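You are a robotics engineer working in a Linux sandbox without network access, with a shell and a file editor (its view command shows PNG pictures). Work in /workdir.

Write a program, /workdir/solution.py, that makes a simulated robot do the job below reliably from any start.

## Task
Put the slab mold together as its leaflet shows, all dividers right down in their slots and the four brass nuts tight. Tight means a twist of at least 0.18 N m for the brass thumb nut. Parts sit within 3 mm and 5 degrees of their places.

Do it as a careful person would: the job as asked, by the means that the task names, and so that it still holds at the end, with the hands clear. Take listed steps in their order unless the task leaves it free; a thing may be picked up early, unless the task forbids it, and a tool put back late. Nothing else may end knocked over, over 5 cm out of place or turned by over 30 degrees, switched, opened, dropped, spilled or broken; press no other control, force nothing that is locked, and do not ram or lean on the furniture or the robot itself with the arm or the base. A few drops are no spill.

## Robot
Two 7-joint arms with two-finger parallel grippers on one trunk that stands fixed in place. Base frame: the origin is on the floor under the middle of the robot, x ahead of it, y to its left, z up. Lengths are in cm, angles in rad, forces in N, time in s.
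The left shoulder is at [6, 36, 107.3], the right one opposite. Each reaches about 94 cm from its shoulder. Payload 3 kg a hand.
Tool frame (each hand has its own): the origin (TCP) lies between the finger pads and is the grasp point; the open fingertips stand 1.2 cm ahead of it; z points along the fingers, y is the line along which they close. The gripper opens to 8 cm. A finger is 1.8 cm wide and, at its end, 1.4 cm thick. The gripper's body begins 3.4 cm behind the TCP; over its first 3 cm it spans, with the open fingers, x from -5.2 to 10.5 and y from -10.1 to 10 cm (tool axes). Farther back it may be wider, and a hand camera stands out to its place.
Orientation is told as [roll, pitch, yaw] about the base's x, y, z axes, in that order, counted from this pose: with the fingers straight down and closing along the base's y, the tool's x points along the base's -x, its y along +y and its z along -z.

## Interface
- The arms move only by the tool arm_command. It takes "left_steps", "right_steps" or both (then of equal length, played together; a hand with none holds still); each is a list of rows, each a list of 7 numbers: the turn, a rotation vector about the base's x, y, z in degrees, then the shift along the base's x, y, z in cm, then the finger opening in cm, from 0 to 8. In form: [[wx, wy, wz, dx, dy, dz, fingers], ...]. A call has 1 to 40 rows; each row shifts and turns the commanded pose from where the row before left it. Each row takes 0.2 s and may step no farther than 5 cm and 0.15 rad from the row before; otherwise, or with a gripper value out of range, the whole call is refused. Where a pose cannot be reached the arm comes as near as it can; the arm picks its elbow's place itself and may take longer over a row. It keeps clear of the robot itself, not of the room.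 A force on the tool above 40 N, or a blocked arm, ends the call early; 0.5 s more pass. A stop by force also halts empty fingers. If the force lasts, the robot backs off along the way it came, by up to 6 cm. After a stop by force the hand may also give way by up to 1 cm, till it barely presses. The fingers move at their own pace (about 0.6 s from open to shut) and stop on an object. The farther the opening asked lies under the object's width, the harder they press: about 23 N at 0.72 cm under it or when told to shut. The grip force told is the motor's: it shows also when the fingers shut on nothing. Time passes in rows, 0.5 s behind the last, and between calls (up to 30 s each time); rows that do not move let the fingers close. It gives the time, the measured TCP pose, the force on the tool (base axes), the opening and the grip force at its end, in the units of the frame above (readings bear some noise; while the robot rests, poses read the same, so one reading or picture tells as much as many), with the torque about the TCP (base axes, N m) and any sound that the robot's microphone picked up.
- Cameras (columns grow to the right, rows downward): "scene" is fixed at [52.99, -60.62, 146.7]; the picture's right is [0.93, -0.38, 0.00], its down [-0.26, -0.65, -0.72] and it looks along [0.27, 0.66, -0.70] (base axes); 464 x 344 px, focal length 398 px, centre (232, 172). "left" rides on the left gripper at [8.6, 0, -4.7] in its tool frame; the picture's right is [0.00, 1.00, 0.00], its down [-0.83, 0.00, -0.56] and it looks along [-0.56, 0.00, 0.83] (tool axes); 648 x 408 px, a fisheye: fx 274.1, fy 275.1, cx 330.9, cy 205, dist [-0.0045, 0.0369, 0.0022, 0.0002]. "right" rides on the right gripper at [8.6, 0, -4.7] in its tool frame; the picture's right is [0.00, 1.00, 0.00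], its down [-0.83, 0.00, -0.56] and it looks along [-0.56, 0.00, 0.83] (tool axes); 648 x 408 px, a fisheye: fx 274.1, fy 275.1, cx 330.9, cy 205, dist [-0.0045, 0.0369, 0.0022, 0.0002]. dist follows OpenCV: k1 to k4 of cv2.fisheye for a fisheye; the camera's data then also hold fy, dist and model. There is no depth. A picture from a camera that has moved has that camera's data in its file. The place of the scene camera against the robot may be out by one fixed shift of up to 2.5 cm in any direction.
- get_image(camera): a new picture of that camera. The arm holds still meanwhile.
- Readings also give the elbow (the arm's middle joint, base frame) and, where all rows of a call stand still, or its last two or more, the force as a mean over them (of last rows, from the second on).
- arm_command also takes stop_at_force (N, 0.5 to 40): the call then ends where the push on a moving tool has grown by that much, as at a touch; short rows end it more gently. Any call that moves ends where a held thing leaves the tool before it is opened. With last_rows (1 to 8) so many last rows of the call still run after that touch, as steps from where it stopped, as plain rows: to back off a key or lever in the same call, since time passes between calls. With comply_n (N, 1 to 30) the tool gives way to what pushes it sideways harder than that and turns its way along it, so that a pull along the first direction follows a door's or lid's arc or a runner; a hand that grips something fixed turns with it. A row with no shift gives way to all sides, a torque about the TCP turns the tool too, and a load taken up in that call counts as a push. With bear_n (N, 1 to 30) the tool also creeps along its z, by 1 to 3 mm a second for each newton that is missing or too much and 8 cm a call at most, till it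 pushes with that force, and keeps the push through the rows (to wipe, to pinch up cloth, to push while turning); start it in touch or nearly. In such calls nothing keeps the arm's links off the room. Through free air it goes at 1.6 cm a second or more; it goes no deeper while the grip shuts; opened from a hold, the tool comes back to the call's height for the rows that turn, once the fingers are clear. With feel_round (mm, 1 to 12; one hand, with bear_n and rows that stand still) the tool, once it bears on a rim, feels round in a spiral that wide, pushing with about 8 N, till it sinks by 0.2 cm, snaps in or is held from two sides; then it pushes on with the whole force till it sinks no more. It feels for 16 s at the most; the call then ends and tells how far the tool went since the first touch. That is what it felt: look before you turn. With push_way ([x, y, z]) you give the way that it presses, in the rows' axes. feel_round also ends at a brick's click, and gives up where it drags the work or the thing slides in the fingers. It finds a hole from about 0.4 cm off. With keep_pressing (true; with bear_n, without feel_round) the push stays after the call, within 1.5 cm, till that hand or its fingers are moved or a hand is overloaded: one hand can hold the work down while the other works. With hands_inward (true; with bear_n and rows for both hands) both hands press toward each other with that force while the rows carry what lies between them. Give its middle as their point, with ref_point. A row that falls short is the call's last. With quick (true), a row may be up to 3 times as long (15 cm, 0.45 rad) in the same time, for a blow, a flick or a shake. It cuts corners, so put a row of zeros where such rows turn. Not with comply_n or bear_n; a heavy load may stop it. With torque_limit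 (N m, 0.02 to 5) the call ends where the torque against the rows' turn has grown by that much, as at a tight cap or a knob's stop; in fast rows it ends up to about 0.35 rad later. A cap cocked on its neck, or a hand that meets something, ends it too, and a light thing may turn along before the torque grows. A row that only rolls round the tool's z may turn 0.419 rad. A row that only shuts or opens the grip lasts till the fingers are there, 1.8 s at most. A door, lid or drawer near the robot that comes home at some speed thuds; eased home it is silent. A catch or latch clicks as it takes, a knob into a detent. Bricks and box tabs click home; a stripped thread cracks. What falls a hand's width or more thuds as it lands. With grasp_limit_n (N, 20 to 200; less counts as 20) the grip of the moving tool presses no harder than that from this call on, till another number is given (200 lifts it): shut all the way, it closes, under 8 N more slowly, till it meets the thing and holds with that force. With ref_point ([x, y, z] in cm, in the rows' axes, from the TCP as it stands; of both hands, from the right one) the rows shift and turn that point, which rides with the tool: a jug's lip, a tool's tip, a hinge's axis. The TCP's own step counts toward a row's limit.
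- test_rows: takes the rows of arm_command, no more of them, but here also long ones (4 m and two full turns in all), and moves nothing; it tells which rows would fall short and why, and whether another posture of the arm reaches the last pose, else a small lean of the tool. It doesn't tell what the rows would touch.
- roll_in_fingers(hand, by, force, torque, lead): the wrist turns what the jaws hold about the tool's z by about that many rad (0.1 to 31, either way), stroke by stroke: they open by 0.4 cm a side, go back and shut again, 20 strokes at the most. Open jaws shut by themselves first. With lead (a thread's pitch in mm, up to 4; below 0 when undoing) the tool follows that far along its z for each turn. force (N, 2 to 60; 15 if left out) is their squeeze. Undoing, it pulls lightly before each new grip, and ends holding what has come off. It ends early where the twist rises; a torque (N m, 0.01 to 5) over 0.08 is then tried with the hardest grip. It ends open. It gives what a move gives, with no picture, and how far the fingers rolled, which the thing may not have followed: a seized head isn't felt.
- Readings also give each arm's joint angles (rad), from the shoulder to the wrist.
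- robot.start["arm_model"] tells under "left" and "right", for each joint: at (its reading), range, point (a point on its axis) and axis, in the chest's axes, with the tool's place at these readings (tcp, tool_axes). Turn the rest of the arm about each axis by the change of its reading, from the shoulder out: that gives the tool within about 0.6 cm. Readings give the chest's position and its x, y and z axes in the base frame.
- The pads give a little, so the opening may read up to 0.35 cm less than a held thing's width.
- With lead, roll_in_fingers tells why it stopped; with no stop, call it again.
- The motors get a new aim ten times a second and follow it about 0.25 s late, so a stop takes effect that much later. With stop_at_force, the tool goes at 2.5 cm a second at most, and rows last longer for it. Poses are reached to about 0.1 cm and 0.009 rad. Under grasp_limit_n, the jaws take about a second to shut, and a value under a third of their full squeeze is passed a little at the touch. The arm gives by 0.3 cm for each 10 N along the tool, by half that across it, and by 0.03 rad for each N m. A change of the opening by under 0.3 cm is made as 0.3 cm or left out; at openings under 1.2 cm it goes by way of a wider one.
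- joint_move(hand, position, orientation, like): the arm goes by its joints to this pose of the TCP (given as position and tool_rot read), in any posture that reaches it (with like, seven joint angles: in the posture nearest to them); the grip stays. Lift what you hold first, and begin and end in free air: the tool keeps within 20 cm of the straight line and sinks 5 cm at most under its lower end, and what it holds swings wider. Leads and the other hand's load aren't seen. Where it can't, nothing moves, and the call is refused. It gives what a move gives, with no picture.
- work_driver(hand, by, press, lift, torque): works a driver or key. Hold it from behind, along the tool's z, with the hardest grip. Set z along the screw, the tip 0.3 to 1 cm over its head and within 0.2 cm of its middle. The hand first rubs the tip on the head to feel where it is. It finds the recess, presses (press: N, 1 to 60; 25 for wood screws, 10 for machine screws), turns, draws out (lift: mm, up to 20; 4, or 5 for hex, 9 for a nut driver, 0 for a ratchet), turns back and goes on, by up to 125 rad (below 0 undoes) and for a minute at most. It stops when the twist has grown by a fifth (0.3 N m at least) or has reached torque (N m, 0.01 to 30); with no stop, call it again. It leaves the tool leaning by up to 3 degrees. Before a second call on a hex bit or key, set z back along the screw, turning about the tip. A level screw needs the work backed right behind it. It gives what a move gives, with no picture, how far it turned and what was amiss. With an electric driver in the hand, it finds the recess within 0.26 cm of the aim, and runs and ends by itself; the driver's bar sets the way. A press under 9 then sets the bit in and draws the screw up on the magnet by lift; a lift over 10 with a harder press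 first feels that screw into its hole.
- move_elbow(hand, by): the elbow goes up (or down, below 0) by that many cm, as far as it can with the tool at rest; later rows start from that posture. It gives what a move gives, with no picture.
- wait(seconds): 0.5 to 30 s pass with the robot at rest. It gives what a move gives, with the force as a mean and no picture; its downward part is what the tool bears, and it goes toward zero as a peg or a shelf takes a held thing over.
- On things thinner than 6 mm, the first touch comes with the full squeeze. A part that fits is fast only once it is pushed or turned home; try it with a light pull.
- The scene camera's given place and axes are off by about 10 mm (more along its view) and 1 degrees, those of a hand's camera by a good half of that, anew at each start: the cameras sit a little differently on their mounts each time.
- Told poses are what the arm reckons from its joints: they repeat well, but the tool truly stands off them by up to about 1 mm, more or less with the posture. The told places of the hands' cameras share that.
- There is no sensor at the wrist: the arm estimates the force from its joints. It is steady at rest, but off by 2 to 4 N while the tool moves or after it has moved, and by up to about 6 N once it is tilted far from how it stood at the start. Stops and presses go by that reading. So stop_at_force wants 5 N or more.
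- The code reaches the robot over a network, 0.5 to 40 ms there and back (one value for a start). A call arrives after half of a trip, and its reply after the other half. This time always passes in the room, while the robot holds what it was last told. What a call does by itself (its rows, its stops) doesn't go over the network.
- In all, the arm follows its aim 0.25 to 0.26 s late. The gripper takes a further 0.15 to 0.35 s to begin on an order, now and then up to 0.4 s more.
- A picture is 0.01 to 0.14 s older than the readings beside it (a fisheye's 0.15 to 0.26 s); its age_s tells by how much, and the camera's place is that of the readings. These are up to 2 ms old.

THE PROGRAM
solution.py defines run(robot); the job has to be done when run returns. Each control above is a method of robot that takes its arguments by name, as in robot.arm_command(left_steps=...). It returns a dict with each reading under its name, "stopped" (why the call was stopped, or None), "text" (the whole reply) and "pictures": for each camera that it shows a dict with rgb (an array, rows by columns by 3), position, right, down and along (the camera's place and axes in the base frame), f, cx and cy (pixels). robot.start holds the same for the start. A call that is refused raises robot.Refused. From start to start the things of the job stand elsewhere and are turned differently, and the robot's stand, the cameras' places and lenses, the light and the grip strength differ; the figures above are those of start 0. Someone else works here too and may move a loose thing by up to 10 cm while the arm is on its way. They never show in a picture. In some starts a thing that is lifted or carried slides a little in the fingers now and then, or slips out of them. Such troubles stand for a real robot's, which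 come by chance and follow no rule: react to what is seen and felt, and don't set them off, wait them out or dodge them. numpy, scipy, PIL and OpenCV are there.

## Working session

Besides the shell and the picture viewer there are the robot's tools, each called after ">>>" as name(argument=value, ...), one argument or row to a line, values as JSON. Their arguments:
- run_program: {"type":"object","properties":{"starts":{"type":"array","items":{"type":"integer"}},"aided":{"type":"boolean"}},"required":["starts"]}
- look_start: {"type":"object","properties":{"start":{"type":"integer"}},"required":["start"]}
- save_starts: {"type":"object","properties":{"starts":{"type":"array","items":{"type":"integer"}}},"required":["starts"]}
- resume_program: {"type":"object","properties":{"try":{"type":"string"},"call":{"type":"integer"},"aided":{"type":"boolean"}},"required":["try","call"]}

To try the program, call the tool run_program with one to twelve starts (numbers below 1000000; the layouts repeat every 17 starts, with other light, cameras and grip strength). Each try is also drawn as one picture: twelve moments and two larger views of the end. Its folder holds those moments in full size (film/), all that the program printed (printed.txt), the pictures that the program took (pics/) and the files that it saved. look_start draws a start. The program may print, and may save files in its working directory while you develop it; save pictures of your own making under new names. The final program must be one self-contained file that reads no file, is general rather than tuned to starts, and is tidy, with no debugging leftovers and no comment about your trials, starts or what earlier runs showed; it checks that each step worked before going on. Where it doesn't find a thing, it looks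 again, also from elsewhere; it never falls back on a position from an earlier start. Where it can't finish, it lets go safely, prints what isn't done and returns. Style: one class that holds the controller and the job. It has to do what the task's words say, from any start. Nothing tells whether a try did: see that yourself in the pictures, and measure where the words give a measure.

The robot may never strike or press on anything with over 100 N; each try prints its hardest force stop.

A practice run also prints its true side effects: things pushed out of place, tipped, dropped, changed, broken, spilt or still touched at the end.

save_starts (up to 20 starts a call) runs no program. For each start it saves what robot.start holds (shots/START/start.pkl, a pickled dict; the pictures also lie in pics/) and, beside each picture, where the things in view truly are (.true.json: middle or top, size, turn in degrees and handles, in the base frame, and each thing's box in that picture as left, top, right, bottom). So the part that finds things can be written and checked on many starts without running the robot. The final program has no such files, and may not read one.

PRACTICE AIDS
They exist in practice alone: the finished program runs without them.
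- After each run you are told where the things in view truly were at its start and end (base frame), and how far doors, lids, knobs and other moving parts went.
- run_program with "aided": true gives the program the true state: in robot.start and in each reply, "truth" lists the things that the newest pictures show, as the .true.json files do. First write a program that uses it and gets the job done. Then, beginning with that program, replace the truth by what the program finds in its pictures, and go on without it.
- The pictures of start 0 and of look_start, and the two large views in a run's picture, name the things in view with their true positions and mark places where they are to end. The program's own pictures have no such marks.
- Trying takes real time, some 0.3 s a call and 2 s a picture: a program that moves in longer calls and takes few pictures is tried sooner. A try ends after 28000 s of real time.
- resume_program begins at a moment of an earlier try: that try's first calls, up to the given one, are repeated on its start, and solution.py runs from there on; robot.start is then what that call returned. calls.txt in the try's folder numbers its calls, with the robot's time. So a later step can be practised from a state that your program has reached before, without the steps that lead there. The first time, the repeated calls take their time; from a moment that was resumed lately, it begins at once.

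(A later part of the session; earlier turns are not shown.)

```bash
cd /workdir && sed -n 260,520p src/e_job.py; cat src/z_run.py; cat dev/build.py
```

```text
    def seat(self, part, slot):
        """The part's pose in its slot, shifted to where the grooves that take its ends have come to stand."""
        if part.kind in TAKER:
            ends = []
            for end in apply(slot, part.shape.bounds * (1, 0, 0)):
                wall = min(self.fitted(TAKER[part.kind]), key=lambda wall: norm(wall.slot[:3, 3] - end))
                ends.append(apply(wall.link.frame @ inv(wall.slot), end + (0, 0, WALL))[:2])
            slot = level(*np.mean(ends, 0), PLATE, np.arctan2(*(ends[1] - ends[0])[::-1]))
        return self.where(self.base) @ slot

    def miss(self, part, frame):
        """How far the two ends of a part's foot are off this pose, in its axes."""
        ends = part.shape.bounds * (.92, 0, 0)
        return apply(inv(frame) @ self.where(part), ends) - ends

    def line_up(self, part, frame):
        """Brings the held part to a pose, correcting the aim till the arm's reading is as near as it gets."""
        hand, goal = part.carrier, self.hold_at(part, frame)
        self.move(hand, goal, step=.6, stop_at_force=10)
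        for attempt in range(14):
            self.reading = self.robot.wait(seconds=.5)
            miss = abs(self.miss(part, frame)).max(0)
            if (miss[:2].max() < .025 + .003 * attempt and miss[2] < .15) or miss.max() > .8:
                break
            self.move(hand, self.aim[hand] @ pose(*.7 * twist(inv(self.tool_pose(hand)) @ goal).reshape(2, 3)))
        return miss.max() < .8

    def lower(self, part, frame):
        """Lowers the held part straight down to the height of a pose, or till it meets something."""
        goal = raised(self.aim[part.carrier], (frame - self.where(part))[2, 3])
        return self.move(part.carrier, goal, step=.2, stop_at_force=8)

    def wiggle(self, part, seat, size):
        """Works the held part to and fro while it sinks a little, so that it finds its way past an edge."""
        hand, start, phases = part.carrier, self.aim[part.carrier], np.linspace(0, 2 * np.pi, 121)[1:]
        ways = np.c_[.7 * size * np.sin(3 * phases), size * np.sin(9 * phases), -.08 * phases]
        self.follow(hand, [pose(seat[:3, :3] @ way) @ start for way in ways], stop_at_force=16)
        self.move(hand, raised(start, (self.aim[hand] - start)[2, 3]))

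    def insert(self, part, seat, attempt):
        """Lowers the held wall or divider into its slot; tells whether it is past all edges."""
        entry = STUD_TOP - PLATE if part.kind == 'long' else WALL
        if not self.line_up(part, raised(seat, entry + .5)):
            return False
        if attempt:
            self.lower(part, raised(seat, entry + .1))
            self.wiggle(part, seat, .3)
        for size in (.18, .27, .36, 0):
            self.lower(part, raised(seat, -.2))
            if self.miss(part, seat)[:, 2].mean() < (.9 if size else 2.7):
                return True
            if size:
                self.wiggle(part, seat, size)
        return False

    def press_home(self, hand, part, seat):
        """Presses the middle of a part's top with one fingertip; tells whether it is right down."""
        top, grasp = part.shape.bounds[1, 2], inv(seat) @ self.aim[hand]
        tip = tool((0, 0, top), np.pi * (grasp[0, 0] > 0), np.arcsin(grasp[2, 0]))
        tip = tip @ pose((0, self.opening[hand] / 2 + .6, 0))
        tip = seat @ raised(tip, top - lowest(tip, gripper_boxes(self.opening[hand])).min())
        self.move(hand, raised(self.aim[hand], 3.5), step=.5)
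        self.move(hand, raised(tip, (self.aim[hand] - tip)[2, 3]))
        for force in (10, 25):
            self.move(hand, raised(tip, -1.2), step=.15, stop_at_force=force)
            self.reading = self.robot.wait(seconds=.5)
            height = (self.tool_pose(hand) - tip)[2, 3]
            if abs(height) < .25:
                break
        return abs(height) < .25

    def start_nut(self, part, seat, attempt):
        """Lowers the held nut onto its stud, feeling round if it meets the tip; tells whether it is on the thread."""
        hand, tip = part.carrier, STUD_TOP - PLATE - WALL
        if not self.line_up(part, raised(seat, tip + .5)):
            return False
        self.lower(part, seat)
        if self.miss(part, seat)[0, 2] > tip - .35:
            self.move(hand, raised(self.aim[hand], .2))
            self.reading = self.robot.arm_command(**{hand + '_steps': [[0] * 7] * 3}, bear_n=8, feel_round=3 + attempt)
            self.aim[hand] = self.tool_pose(hand)
        return self.holds(part) and .2 < self.miss(part, seat)[0, 2] < tip - .35

    def tighten(self, hand, slot):
        """Runs a started nut down its stud; tells whether it has twice met the torque that makes it tight."""
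        stops = 0
        for call in range(12):
            self.reading = self.robot.roll_in_fingers(hand=hand, by=4 * np.pi if call else np.pi, force=23, lead=1,
                                                      torque=TIGHT if call < 8 else .85 * TIGHT)
            self.aim[hand], self.opening[hand] = self.tool_pose(hand), self.reading[hand + '_grip_width']
            stops += call > 0 and 'torque' in (self.reading['stopped'] or '')
            if stops == 2:
                return True
            self.measure([self.look(hand)], [self.base] + self.fitted(), (8, 4, 2))
            axis = apply(self.where(self.base) @ slot, (0, 0, .55 + FINGERTIP))
            self.move(hand, tool(axis, heading(self.aim[hand] @ DOWN)), step=.3, stop_at_force=10)
        return False

    def put_in(self, part, slot, views):
        """Starts the held part in its slot, as measured in these pictures, gripping it anew after each failure."""
        hand = part.carrier
        for attempt in range(4):
            if attempt or not part.matches:
                self.regrip(part)
            goal = self.hold_at(part, self.where(self.base) @ slot)
            views = self.view_slot(part.kind, slot, hand, goal) if attempt else views
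            self.check(self.travel(hand, self.overhead(hand, goal)), 'the way to the mold is blocked')
            view = self.look(hand)
            self.measure_mold([view])
            self.measure_mold(views)
            start = self.start_nut if part.kind == 'nut' else self.insert
            if self.steady(part, view) and start(part, self.seat(part, slot), attempt):
                return
        self.check(False, f'a {NAME[part.kind]} does not go in')

    def finish(self, hand, part, slot):
        """Tightens or presses home a part that is started in its slot, and checks how it sits."""
        if part.kind == 'nut':
            self.rest(part, self.base, self.where(self.base) @ slot, IN_MOLD)
            done = self.tighten(hand, slot)
        else:
            self.let_go(part, self.where(self.base) @ slot, IN_MOLD)
            done = self.press_home(hand, part, self.seat(part, slot))
        self.rise(hand)
        self.measure([self.look(hand)], [part, self.base] + self.fitted(), (8, 4, 2))
        self.park(*[hand] * (part.kind == 'nut'))
        self.check(done and part.match > .2, f'a {NAME[part.kind]} is not home')
        part.slot = slot

    def fill(self, kind, slot):
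        """One attempt to fill a slot; tells whether it is filled. What lies in the slot's way goes first."""
        if self.work_place is not None and not self.slide_base(self.work_place, 2.5):
            return False
        base, turns = self.where(self.base), {'blue': 2, 'yellow': 2, 'nut': 8}.get(kind, 1)
        goals = [(0, base @ slot @ pose(turn=(0, 0, 2 * np.pi * k / turns))) for k in range(turns)]
        empty = self.thing(kind, base @ slot)
        parts = [part for part in self.loose(*COUNT)
                 if self.room(empty, base @ slot, apply(self.where(part), part.shape.skin)) < .3] or self.loose(kind)
        self.check(parts, f'a {NAME[kind]} is not to be found')
        limit = .1 if kind == 'nut' else 3 if kind in WALLS else np.inf
        plan = cheapest(self.plan(part, [grasp for grasp in self.grasps(part) if grasp.ready and grasp.cost < limit], goals)
                        or self.plan_handover(part, goals) for part in parts if part.kind == kind)
        if not plan:
            self.shift(parts)
            return False
        part, slot = plan.part, inv(base) @ plan.goal
        hand, grasp = (plan.handover.hand, plan.handover.pose) if plan.handover else (plan.hand, plan.grasp.pose)
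        if kind == 'nut' and norm((self.where(part) - plan.goal)[:3, 3]) < 1:
            if not self.approach(plan):
                return False
        else:
            views = self.view_slot(kind, slot, hand, plan.goal @ grasp)
            self.measure_mold(views)
            if not self.pick(plan):
                return False
            self.put_in(part, slot, views)
        self.finish(hand, part, slot)
        return True

    # ------------------------------------------------------------------ moving the base

    def lane(self, goal):
        start = self.where(self.base)
        return [pose(share * (goal - start)[:3, 3]) @ start for share in np.linspace(0, 1, 6)[1:]]

    def blocking(self, goal):
        lane = self.lane(goal)
        return [thing for thing in self.loose() if thing.carrier is None and self.in_way(thing, self.where(thing), lane)]

    def working_place(self):
        """A pose of the base, drawn toward the robot, at which the hand nearer to the nuts reaches all studs."""
        nuts = [self.where(nut)[1, 3] for nut in self.loose('nut')]
        hand, places = 'left' if sum(nuts) >= 0 else 'right', []
        for x, y in product(np.arange(0, 15.1, .5), range(-8, 9, 2)):
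            frame = pose((-x, y, 0)) @ self.where(self.base)
            spare = min(self.spare_reach(hand, tool((frame @ slot)[:3, 3], 0)) for slot in self.slots('nut'))
            overhang = max(0, -1.5 - self.margin(self.base, frame))
            cost = .1 * x + .5 * abs(y) + 8 * max(0, 1.8 - spare) + 20 * overhang
            if cost < min((place[0] for place in places), default=np.inf):
                blocking = sum({'short': 1, 'nut': 2, 'long': 4}.get(thing.kind, 30) for thing in self.blocking(frame))
                places.append((cost + blocking, frame))
        return min(places, key=itemgetter(0))[1]

    def slide_base(self, goal, within):
        """One attempt to clear the way or to slide the mold by its nearer long wall; tells whether it is there."""
        if abs(self.miss(self.base, goal)[:, :2]).max() < within:
            return True
        if parts := [thing for thing in self.blocking(goal) if thing.kind != 'holder']:
            self.shift(parts, self.lane(goal))
            return False
        wall = min(self.fitted('long'), key=lambda wall: self.where(wall)[0, 3])
        grasps = [grasp for grasp in self.grasps(wall) if not grasp.turn[2] and abs(grasp.turn[0]) < .1]
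        plan = self.plan(wall, grasps, [(0, goal @ wall.link.frame)])
        self.check(plan, 'the mold is out of reach')
        if self.approach(plan):
            self.failed_picks.pop()
            self.grip(plan.hand, 0.)
            carried = inv(self.tool_pose(plan.hand)) @ self.where(self.base)
            for _ in range(4):
                self.move(plan.hand, goal @ inv(self.where(self.base)) @ self.aim[plan.hand], step=.6)
                slid = self.tool_pose(plan.hand) @ carried
                self.rest(self.base, None, level(*slid[:2, 3], self.table, heading(slid)), BASE_SPREAD)
            self.move(plan.hand, self.tool_pose(plan.hand))
            self.grip(plan.hand, plan.opening)
            self.rise(plan.hand)
            self.check(self.measure([self.look(plan.hand)], [self.base] + self.fitted(), reach=1),
                       'the mold did not follow the hand')
        return False

    def draw_base(self):
        """One attempt to draw the base to where the arms reach all of it; tells whether it is there."""
        self.work_place = self.working_place()
        return self.slide_base(self.work_place, .6)

    # ------------------------------------------------------------------ the job

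    def free_hands(self):
        """Sets down what the hands still hold; a part that got lost is forgotten."""
        for hand in SIDE:
            part = self.load(hand)
            with suppress(InterruptedError):
                if part and self.holds(part):
                    self.set_down(part, self.spare_place(part))
            if part and part.carrier == hand:
                self.forget(part)
                self.grip(hand, max(1.4, part.width + .9))

    def persist(self, attempt):
        """Repeats an attempt till it tells that its step is done, looking anew after each mishap."""
        mishaps = []
        for _ in range(30):
            try:
                if attempt():
                    return
            except InterruptedError as mishap:
                mishaps.append(str(mishap))
                print('Trying again:', mishap)
                self.free_hands()
                if len(mishaps) == 10:
                    break
                self.search()
        raise RuntimeError(mishaps[-1] if mishaps else 'it does not succeed')

    def steps(self):
        """The steps of the job in the leaflet's order, each as a name and an attempt."""
        for kind in COUNT:
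            for number, slot in enumerate(self.slots(kind), 1):
                yield f'{NAME[kind]} {number}', partial(self.fill, kind, slot)
                if (kind, number) == ('long', 1):
                    yield 'drawing the base near', self.draw_base
        yield 'putting the mold back', partial(self.slide_base, self.home, .25)

    def work(self):
        """Does the job. Where it can't go on, it frees the hands and prints what is left."""
        if not any(self.survey() for _ in range(3)):
            print('Not done: nothing is put together, as the base is not to be seen.')
            return
        steps = list(self.steps())
        try:
            while steps:
                self.persist(steps[0][1])
                steps.pop(0)
            print('The mold is put together and its nuts are tight.')
        except (RuntimeError, self.robot.Refused) as reason:
            print(f'Not done ({reason}):', ', '.join(name for name, _ in steps))
            with suppress(RuntimeError, self.robot.Refused):
                self.free_hands()
        with suppress(InterruptedError):
            self.park(*SIDE)


def run(robot):
    MoldBuilder(robot).work()
"""build.py [key=value ...]: solution.py = src + dev tail; 'final' builds the clean program"""
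import sys,glob,os
src=''.join(open(f).read() for f in sorted(glob.glob('/workdir/src/[a-y]_*.py')))
open('/workdir/dev/sol.py','w').write(src)
if sys.argv[1:]==['final']: out=src+open('/workdir/src/z_run.py').read()
else:
    cfg={}
    for a in sys.argv[1:]:
        k,v=a.split('='); cfg[k]=int(v) if v.lstrip('-').isdigit() else v
    if 'resume' in cfg:
        r,k=cfg['resume'].split(':'); cfg['resume']=f'/workdir/runs/{r}/ck{k}.pkl'
        import pickle; print('resume try',r,'call',pickle.load(open(cfg['resume'],'rb'))['_call'])
    extra=open(cfg['extra']).read() if 'extra' in cfg else ''
    out=src+open('/workdir/dev/tail.py').read().replace('#CFG#',repr(cfg)).replace('#EXTRA#',extra)
compile(out,'solution.py','exec'); open('/workdir/solution.py','w').write(out)
```

```bash
cd /workdir && cat src/b_see.py
```

```text
class MoldBuilder:
    """The controller and the job."""

    def __init__(self, robot):
        self.robot, self.reading = robot, robot.start
        self.shapes, self.things = mold_shapes(), []
        self.base = self.home = self.work_place = None
        self.table, self.ground, self.random = 74., None, np.random.default_rng(0)
        self.clutter = self.scenery = np.zeros((0, 3))
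        chest = np.array(self.reading['chest position'])
        self.shoulder = {hand: chest + robot.start['arm_model'][hand]['point'][0] for hand in SIDE}
        self.aim = {hand: self.tool_pose(hand) for hand in SIDE}
        self.opening = {hand: 8. for hand in SIDE}
        self.parked, self.sweeps, self.failed_picks = set(), 0, []
        self.balance = {hand: np.ones(3, np.float32) for hand in SIDE}
        self.lens, self.mount = {}, {}
        for hand in SIDE:
            shot = robot.start['pictures'][hand]
            self.mount[hand] = link(inv(self.aim[hand]) @ told_camera(shot))
            self.lens[hand] = Record(centre=np.array([shot['cx'], shot['cy']]), dist=np.array(shot['dist']),
                                     focal=np.array([shot['f'], shot['fy']]), size=np.array(shot['rgb'].shape[1::-1]))

    # ------------------------------------------------------------------ things and their poses

    def tool_pose(self, hand):
        turn = Rotation.from_euler('xyz', self.reading[hand + '_tool_rot']).as_rotvec()
        return pose(self.reading[hand + '_position'], turn) @ DOWN

    def thing(self, kind, frame, spread=None):
        """A thing rides on the table (carrier None), on the base, or in a hand (carrier is the hand's name)."""
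        spread = spread or (IN_HOLDER if kind in DIVIDERS else ON_TABLE)
        return Record(kind=kind, shape=self.shapes[kind], link=link(frame, spread), carrier=None, slot=None)

    def rest(self, part, carrier, frame, spread):
        part.carrier = carrier
        part.link = link(frame if carrier is None else inv(self.where(carrier)) @ frame, spread)

    def forget(self, *things):
        self.things = [other for other in self.things if all(other is not thing for thing in things)]

    def fitted(self, *kinds):
        """The parts in the mold, or those of some kinds."""
        return [thing for thing in self.things if thing.slot is not None and thing.kind in (kinds or COUNT)]

    def loose(self, *kinds):
        """The things that lie about, or those of some kinds."""
        return [thing for thing in self.things if thing.slot is None and not isinstance(thing.carrier, str)
                and thing.kind in (kinds or (*COUNT, 'holder'))]

    def load(self, hand):
        """The part in a hand, if there is one."""
        return next((thing for thing in self.things if thing.carrier == hand), None)

    @staticmethod
    def in_hand(part):
        """A held part's pose in the tool's frame."""
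        return part.link.frame @ part.grasp.frame

    def chain(self, thing, view=None):
        if thing.carrier is None:
            return [thing.link]
        if thing.carrier is self.base:
            return [self.base.link, thing.link]
        return [view.arms[thing.carrier] if view else link(self.tool_pose(thing.carrier)), thing.link, thing.grasp]

    def where(self, thing, view=None):
        return product_of(self.chain(thing, view))

    def camera_chain(self, view):
        return [view.arms[view.hand], self.mount[view.hand]]

    def camera(self, view):
        return product_of(self.camera_chain(view))

    def scene(self, view, things):
        """The things, and after them both grippers, as they stood for this picture."""
        return ([(thing.shape, self.where(thing, view)) for thing in things]
                + [(view.grippers[hand], view.arms[hand].frame) for hand in SIDE])

    # ------------------------------------------------------------------ pictures

    def look(self, hand, spread=None):
        """A picture by a hand at rest. With a spread, fits may take the arm to be so far off its reading."""
        self.reading = self.robot.wait(seconds=.6)
        shot = self.robot.get_image(camera=hand)['pictures'][hand]
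        view = Record(hand=hand, lens=self.lens[hand], arms={}, grippers={})
        for other in SIDE:
            boxes = gripper_boxes(self.reading[other + '_grip_width'], .15)
            boxes = np.delete(boxes, (3, 4), 0) if other == hand else boxes
            view.arms[other] = link(self.tool_pose(other))
            view.grippers[other] = Record(material=HAND, boxes=boxes, posts=(), holes=(),
                                          bounds=np.array([boxes[:, 0].min(0), boxes[:, 1].max(0)]))
        view.arms[hand] = link(told_camera(shot) @ inv(self.mount[hand].belief), spread)
        self.balance_colours(view, np.float32(shot['rgb']))
        view.image = shot['rgb'] * self.balance[hand]
        view.classes = colour_classes(view.image)
        return view

    def visible(self, view, points, things=()):
        """The pixels of points, and whether each is in the picture and hidden by neither a thing nor a gripper."""
        camera = self.camera(view)
        pixels = project(view.lens, apply(inv(camera), points))
        seen = in_picture(view.lens, pixels)
        ways = points[seen] - camera[:3, 3]
        distance = norm(ways, axis=1)
        seen[seen] = cast(camera[:3, 3], ways / distance[:, None], self.scene(view, things), 0)[0] > distance - .06
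        return pixels, seen

    def balance_colours(self, view, raw):
        """Sets the camera's colour gains so that the bare table takes on its usual colour."""
        points = np.array(list(product(np.arange(59., 95), np.arange(-27., 44), [self.table])))
        pixels, seen = self.visible(view, points, self.things)
        column, row = pixels[seen].round().astype(int).T
        log = np.log(raw[row, column] + 4)
        log = log[(np.ptp(log, axis=1) < .25) & (log.mean(1) > 3.8)]
        if len(log) > 40:
            usual = np.percentile(log, 40, axis=0)
            for _ in range(3):
                usual = np.median(log[np.argsort(np.ptp(log - usual, axis=1) + .3 * abs((log - usual).mean(1)))
                                      [:len(log) // 2]], 0)
            self.balance[view.hand] = np.float32(TOP_COLOUR[TABLE] / (np.exp(usual) - 4))

    # ------------------------------------------------------------------ fitting edges

    def expected_edges(self, view, scene, index, spacing):
        """The points on one shape's edges that should show in the picture, with the colour step across each."""
        (shape, frame), camera = scene[index], self.camera(view)
        eye, local = camera[:3, 3], inv(camera) @ frame
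        points, tangents = [shape.points], [shape.tangents]
        for x, y, radius, foot, top, _ in shape.posts:
            away, z = inv(local)[:2, 3] - (x, y), np.arange(foot + .075, top, .15)
            for side in (-1, 1) if norm(away) > 1.05 * radius else ():
                angle = np.arctan2(away[1], away[0]) + side * np.arccos(radius / norm(away))
                points.append(np.c_[x + radius * np.cos(angle) + 0 * z, y + radius * np.sin(angle) + 0 * z, z])
                tangents.append(np.tile((0, 0, 1.), (len(z), 1)))
        points, tangents = np.vstack(points), np.vstack(tangents)
        outward = np.vstack([shape.outward, 0 * points[len(shape.points):]])
        pixels = project(view.lens, apply(local, points))
        along = (project(view.lens, apply(local, points + .1 * SPACING * tangents)) - pixels) * 10
        keep = in_picture(view.lens, pixels) & (np.arange(len(points)) * .618034 % 1 < norm(along, axis=1) / spacing)
        ways = apply(frame, points[keep]) - eye
        distance = norm(ways, axis=1)
        keep[keep] = cast(eye, ways / distance[:, None], scene, self.table)[0] > distance - .06
        points, tangents, outward, pixels, along = (a[keep] for a in (points, tangents, outward, pixels, along))
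        along /= norm(along, axis=1, keepdims=True)
        across = along[:, ::-1] * (1, -1)
        probes = pixels[:, None] + across[:, None] * np.array([-1.6, -.4, .4, 1.6, -3, 3])[:, None]
        rays = rays_of(view.lens, probes).reshape(-1, 3) @ camera[:3, :3].T
        _, met, material, normals = cast(eye, rays, scene, self.table)
        upward, grazing = normals[:, 2:].clip(0, 1), (abs((normals * rays).sum(1)) < .12) & (met >= 0)
        colour = tone(TOP_COLOUR[material] * upward + SIDE_COLOUR[material] * (1 - upward)).reshape(-1, 6, 3)
        met, material, grazing = (a.reshape(-1, 6) for a in (met, material, grazing))
        step = colour[:, 2] - colour[:, 1]
        size = norm(step, axis=1)
        uneven = norm(colour[:, 0] - colour[:, 1], axis=1) + norm(colour[:, 3] - colour[:, 2], axis=1)
        keep = ((size > .2) & (uneven < .35 * size) & (material != HAND).all(1) & (met[:, 1:3] == index).any(1)
                & ~grazing[:, 1:3].any(1))
        aside = np.cross(tangents, points - inv(local)[:3, 3])
        aside /= norm(aside, axis=1, keepdims=True)
        jut = (aside * outward).sum(1, keepdims=True)
        points = (points - shape.rounding * aside * np.where(abs(jut) > 1, jut - np.sign(jut), .29 * jut))[keep]
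        return Record(points=points, pixels=project(view.lens, apply(local, points)), along=along[keep], across=across[keep],
                      step=step[keep], crosswise=abs(tangents[keep, 1]) > .999)

    @staticmethod
    def measure_edges(view, edges, search):
        """Finds each expected edge within so many pixels; sets where it was found and how much that counts."""
        shifts, rows = np.arange(-search - 2, search + 2.01, .5), np.arange(len(edges.pixels))
        spots = (edges.pixels[:, None, None] + edges.across[:, None, None] * shifts[:, None, None]
                 + edges.along[:, None, None] * np.array([[-.8], [.8]])).reshape(len(rows), -1, 2)
        profile = cv2.remap(view.image, np.float32(spots), None, cv2.INTER_CUBIC).reshape(len(rows), -1, 2, 3).mean(2)
        way = edges.step - .9 * edges.step.mean(1, keepdims=True)
        way /= norm(way, axis=1, keepdims=True)
        size = (edges.step * way).sum(1, keepdims=True)
        slope = 2 * ndimage.gaussian_filter1d((tone(profile) * way[:, None]).sum(2), 1.3, order=1)
        peaks = slope * (slope == ndimage.maximum_filter1d(slope, 3)) * (abs(shifts) <= search)
        best = (np.minimum(peaks, .25 * size) * np.exp(-.5 * (shifts / search) ** 2)).argmax(1).clip(3, len(shifts) - 4)
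        edges.weight = ramp(peaks[rows, best] - np.maximum(.018, .04 * size[:, 0]), 0, .03)
        light = ndimage.gaussian_filter1d((profile.clip(0) / 255) ** 2.2, 1.3, axis=1, order=1)
        slope = (light * light[rows, best][:, None]).sum(2)
        for _ in range(2):
            best = best - 1 + np.argmax([slope[rows, best + k] for k in (-1, 0, 1)], 0)
        before, peak, after = (slope[rows, best + k] for k in (-1, 0, 1))
        shift = shifts[best] + .25 * ((before - after) / np.minimum(before - 2 * peak + after, -1e-14)).clip(-1, 1)
        edges.found = edges.pixels + edges.across * shift[:, None]

    def edge_equations(self, edges, columns):
        """Sets the edges' misses in pixels and gives their derivatives by the links that have columns."""
        view, chain = edges.view, self.chain(edges.thing, edges.view)
        to_camera, world = inv(self.camera(view)), apply(product_of(chain), edges.points)
        pixels = project(view.lens, apply(to_camera, world[:, None] + np.r_[[[0, 0, 0]], np.eye(3) * 1e-3]))
        edges.miss = ((edges.found - pixels[:, 0]) * edges.across).sum(1)
        gradient = ((pixels[:, 1:] - pixels[:, :1]) * edges.across[:, None]).sum(2) * 1e3
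        edges.normals = gradient / norm(gradient, axis=1, keepdims=True)
        slopes = np.zeros((len(world), 6 * len(columns)))
        for sign, links in ((1, chain), (-1, self.camera_chain(view))):
            for k, item in enumerate(links):
                if id(item) in columns:
                    frame, first = product_of(links[:k + 1]), columns[id(item)]
                    local = gradient @ frame[:3, :3]
                    slopes[:, first:first + 6] += sign * np.c_[local, np.cross(apply(inv(frame), world), local)]
        if self.edge_on(edges.thing):
            slopes[np.ix_(~edges.crosswise, columns[id(edges.thing.link)] + np.array([0, 2, 4]))] = 0
        return slopes

    def fit(self, views, things, searches=(6, 3, 2)):
        """Fits the things' poses to the pictures, searching ever nearer; sets how well each one matches.

        A pose that is known much better than the width of a search is held fixed in it.
        """
        present = things + [other for other in self.things if all(other is not thing for thing in things)]
        links = [item for view in views for item in self.camera_chain(view)] + [thing.link for thing in things]
        for search in searches:
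            free = list({id(item): item for item in links
                         if item.spread is not None and 40 * max(item.spread[:3]) >= search}.values())
            columns, priors = {id(item): 6 * k for k, item in enumerate(free)}, [inv(item.belief) for item in free]
            stiffness = np.ravel([item.spread for item in free]) ** -2.
            measured = []
            for view in views:
                scene = self.scene(view, present)
                for index, thing in enumerate(things):
                    edges = self.expected_edges(view, scene, index, max(1.5, search / 2))
                    if len(edges.points):
                        edges.view, edges.thing = view, thing
                        self.measure_edges(view, edges, search)
                        measured.append(edges)
            for round_ in range(4):
                matrix = np.diag(stiffness)
                pull = -stiffness * np.ravel([twist(prior @ item.frame) for prior, item in zip(priors, free)])
                for edges in measured:
                    slopes = self.edge_equations(edges, columns)
                    weight = edges.weight / (1 + (edges.miss / max(.4, search / (2 + round_))) ** 2) / .36
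                    matrix += slopes.T @ (slopes * weight[:, None])
                    pull += slopes.T @ (weight * edges.miss)
                for item, change in zip(free, np.linalg.solve(matrix, pull).reshape(-1, 2, 3)):
                    item.frame = item.frame @ pose(*change)
        for thing in things:
            self.rate(thing, [edges for edges in measured if edges.thing is thing or edges.thing.carrier is thing])
            if thing.carrier is None:
                thing.link.belief = pose(np.r_[(thing.link.frame - thing.link.belief)[:2, 3], 0]) @ thing.link.belief
        return measured

    def measure(self, views, things, searches=(12, 6, 3, 2), reach=0):
        """Fits things to new pictures and tells whether the first matches; what doesn't match keeps its pose.

        With a reach, a first thing that doesn't match well is also tried from so many steps off to each side.
        """
        first, before = things[0], [(thing.link.frame, thing.link.belief) for thing in things]

        def trial(shift):
            for thing, poses in zip(things, before):
                thing.link.frame, thing.link.belief = poses
            first.link.frame, first.link.belief = (frame @ pose(.8 * np.array(shift)) for frame in before[0])
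            self.fit(views, things, searches)
            return first.match * (first.shown > 15) - .04 * norm(shift)

        shift = 0, 0, 0
        if trial(shift) < .7 and reach:
            trial(shift := max(product(range(-reach, reach + 1), range(-reach, reach + 1), [0]), key=trial))
        for thing, poses in zip(things, before):
            thing.matches = thing.shown > 15 and thing.match > (.5 if any(shift) or thing is self.base else .3)
            if not (thing.matches and first.matches):
                thing.link.frame, thing.link.belief = poses
        return first.matches

    def turned_round(self, part, view):
        """Whether a wall or nut that was just measured fits better the other way round; its pose is then corrected."""
        if part.kind in DIVIDERS or part.slot is not None:
            return False
        known, support = part.link, part.support
        part.link = link(known.frame @ reversal(part.kind), known.spread)
        self.fit([view], [part], (5, 3, 2))
        if part.support < support + 10:
            part.link = known
        return part.link is not known

    def rate(self, thing, measured):
        """Sets the number of a thing's edge points in view, and the number that match less those that don't.

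        Its match is the share that match of those that tell its place lengthwise, or crosswise if that is less.
        """
        good = np.concatenate([[]] + [(abs(edges.miss) < 1) & (edges.weight > .2) for edges in measured])
        normals = np.vstack([np.zeros((0, 3))] + [edges.normals for edges in measured])
        weights = (normals @ level(0, 0, 0, heading(self.where(thing)))[:3, :2]) ** 2
        thing.shown, thing.support = len(good), 2 * good.sum() - len(good)
        thing.match = min((good @ weights + 1) / (weights.sum(0) + 2))

    @staticmethod
    def edge_on(thing):
        """Whether a part is held by its faces, so that only its crosswise edges tell where it sits in their plane."""
        return isinstance(thing.carrier, str) and thing.kind != 'nut' and abs(thing.grasp.frame[1, 1]) > .9
```

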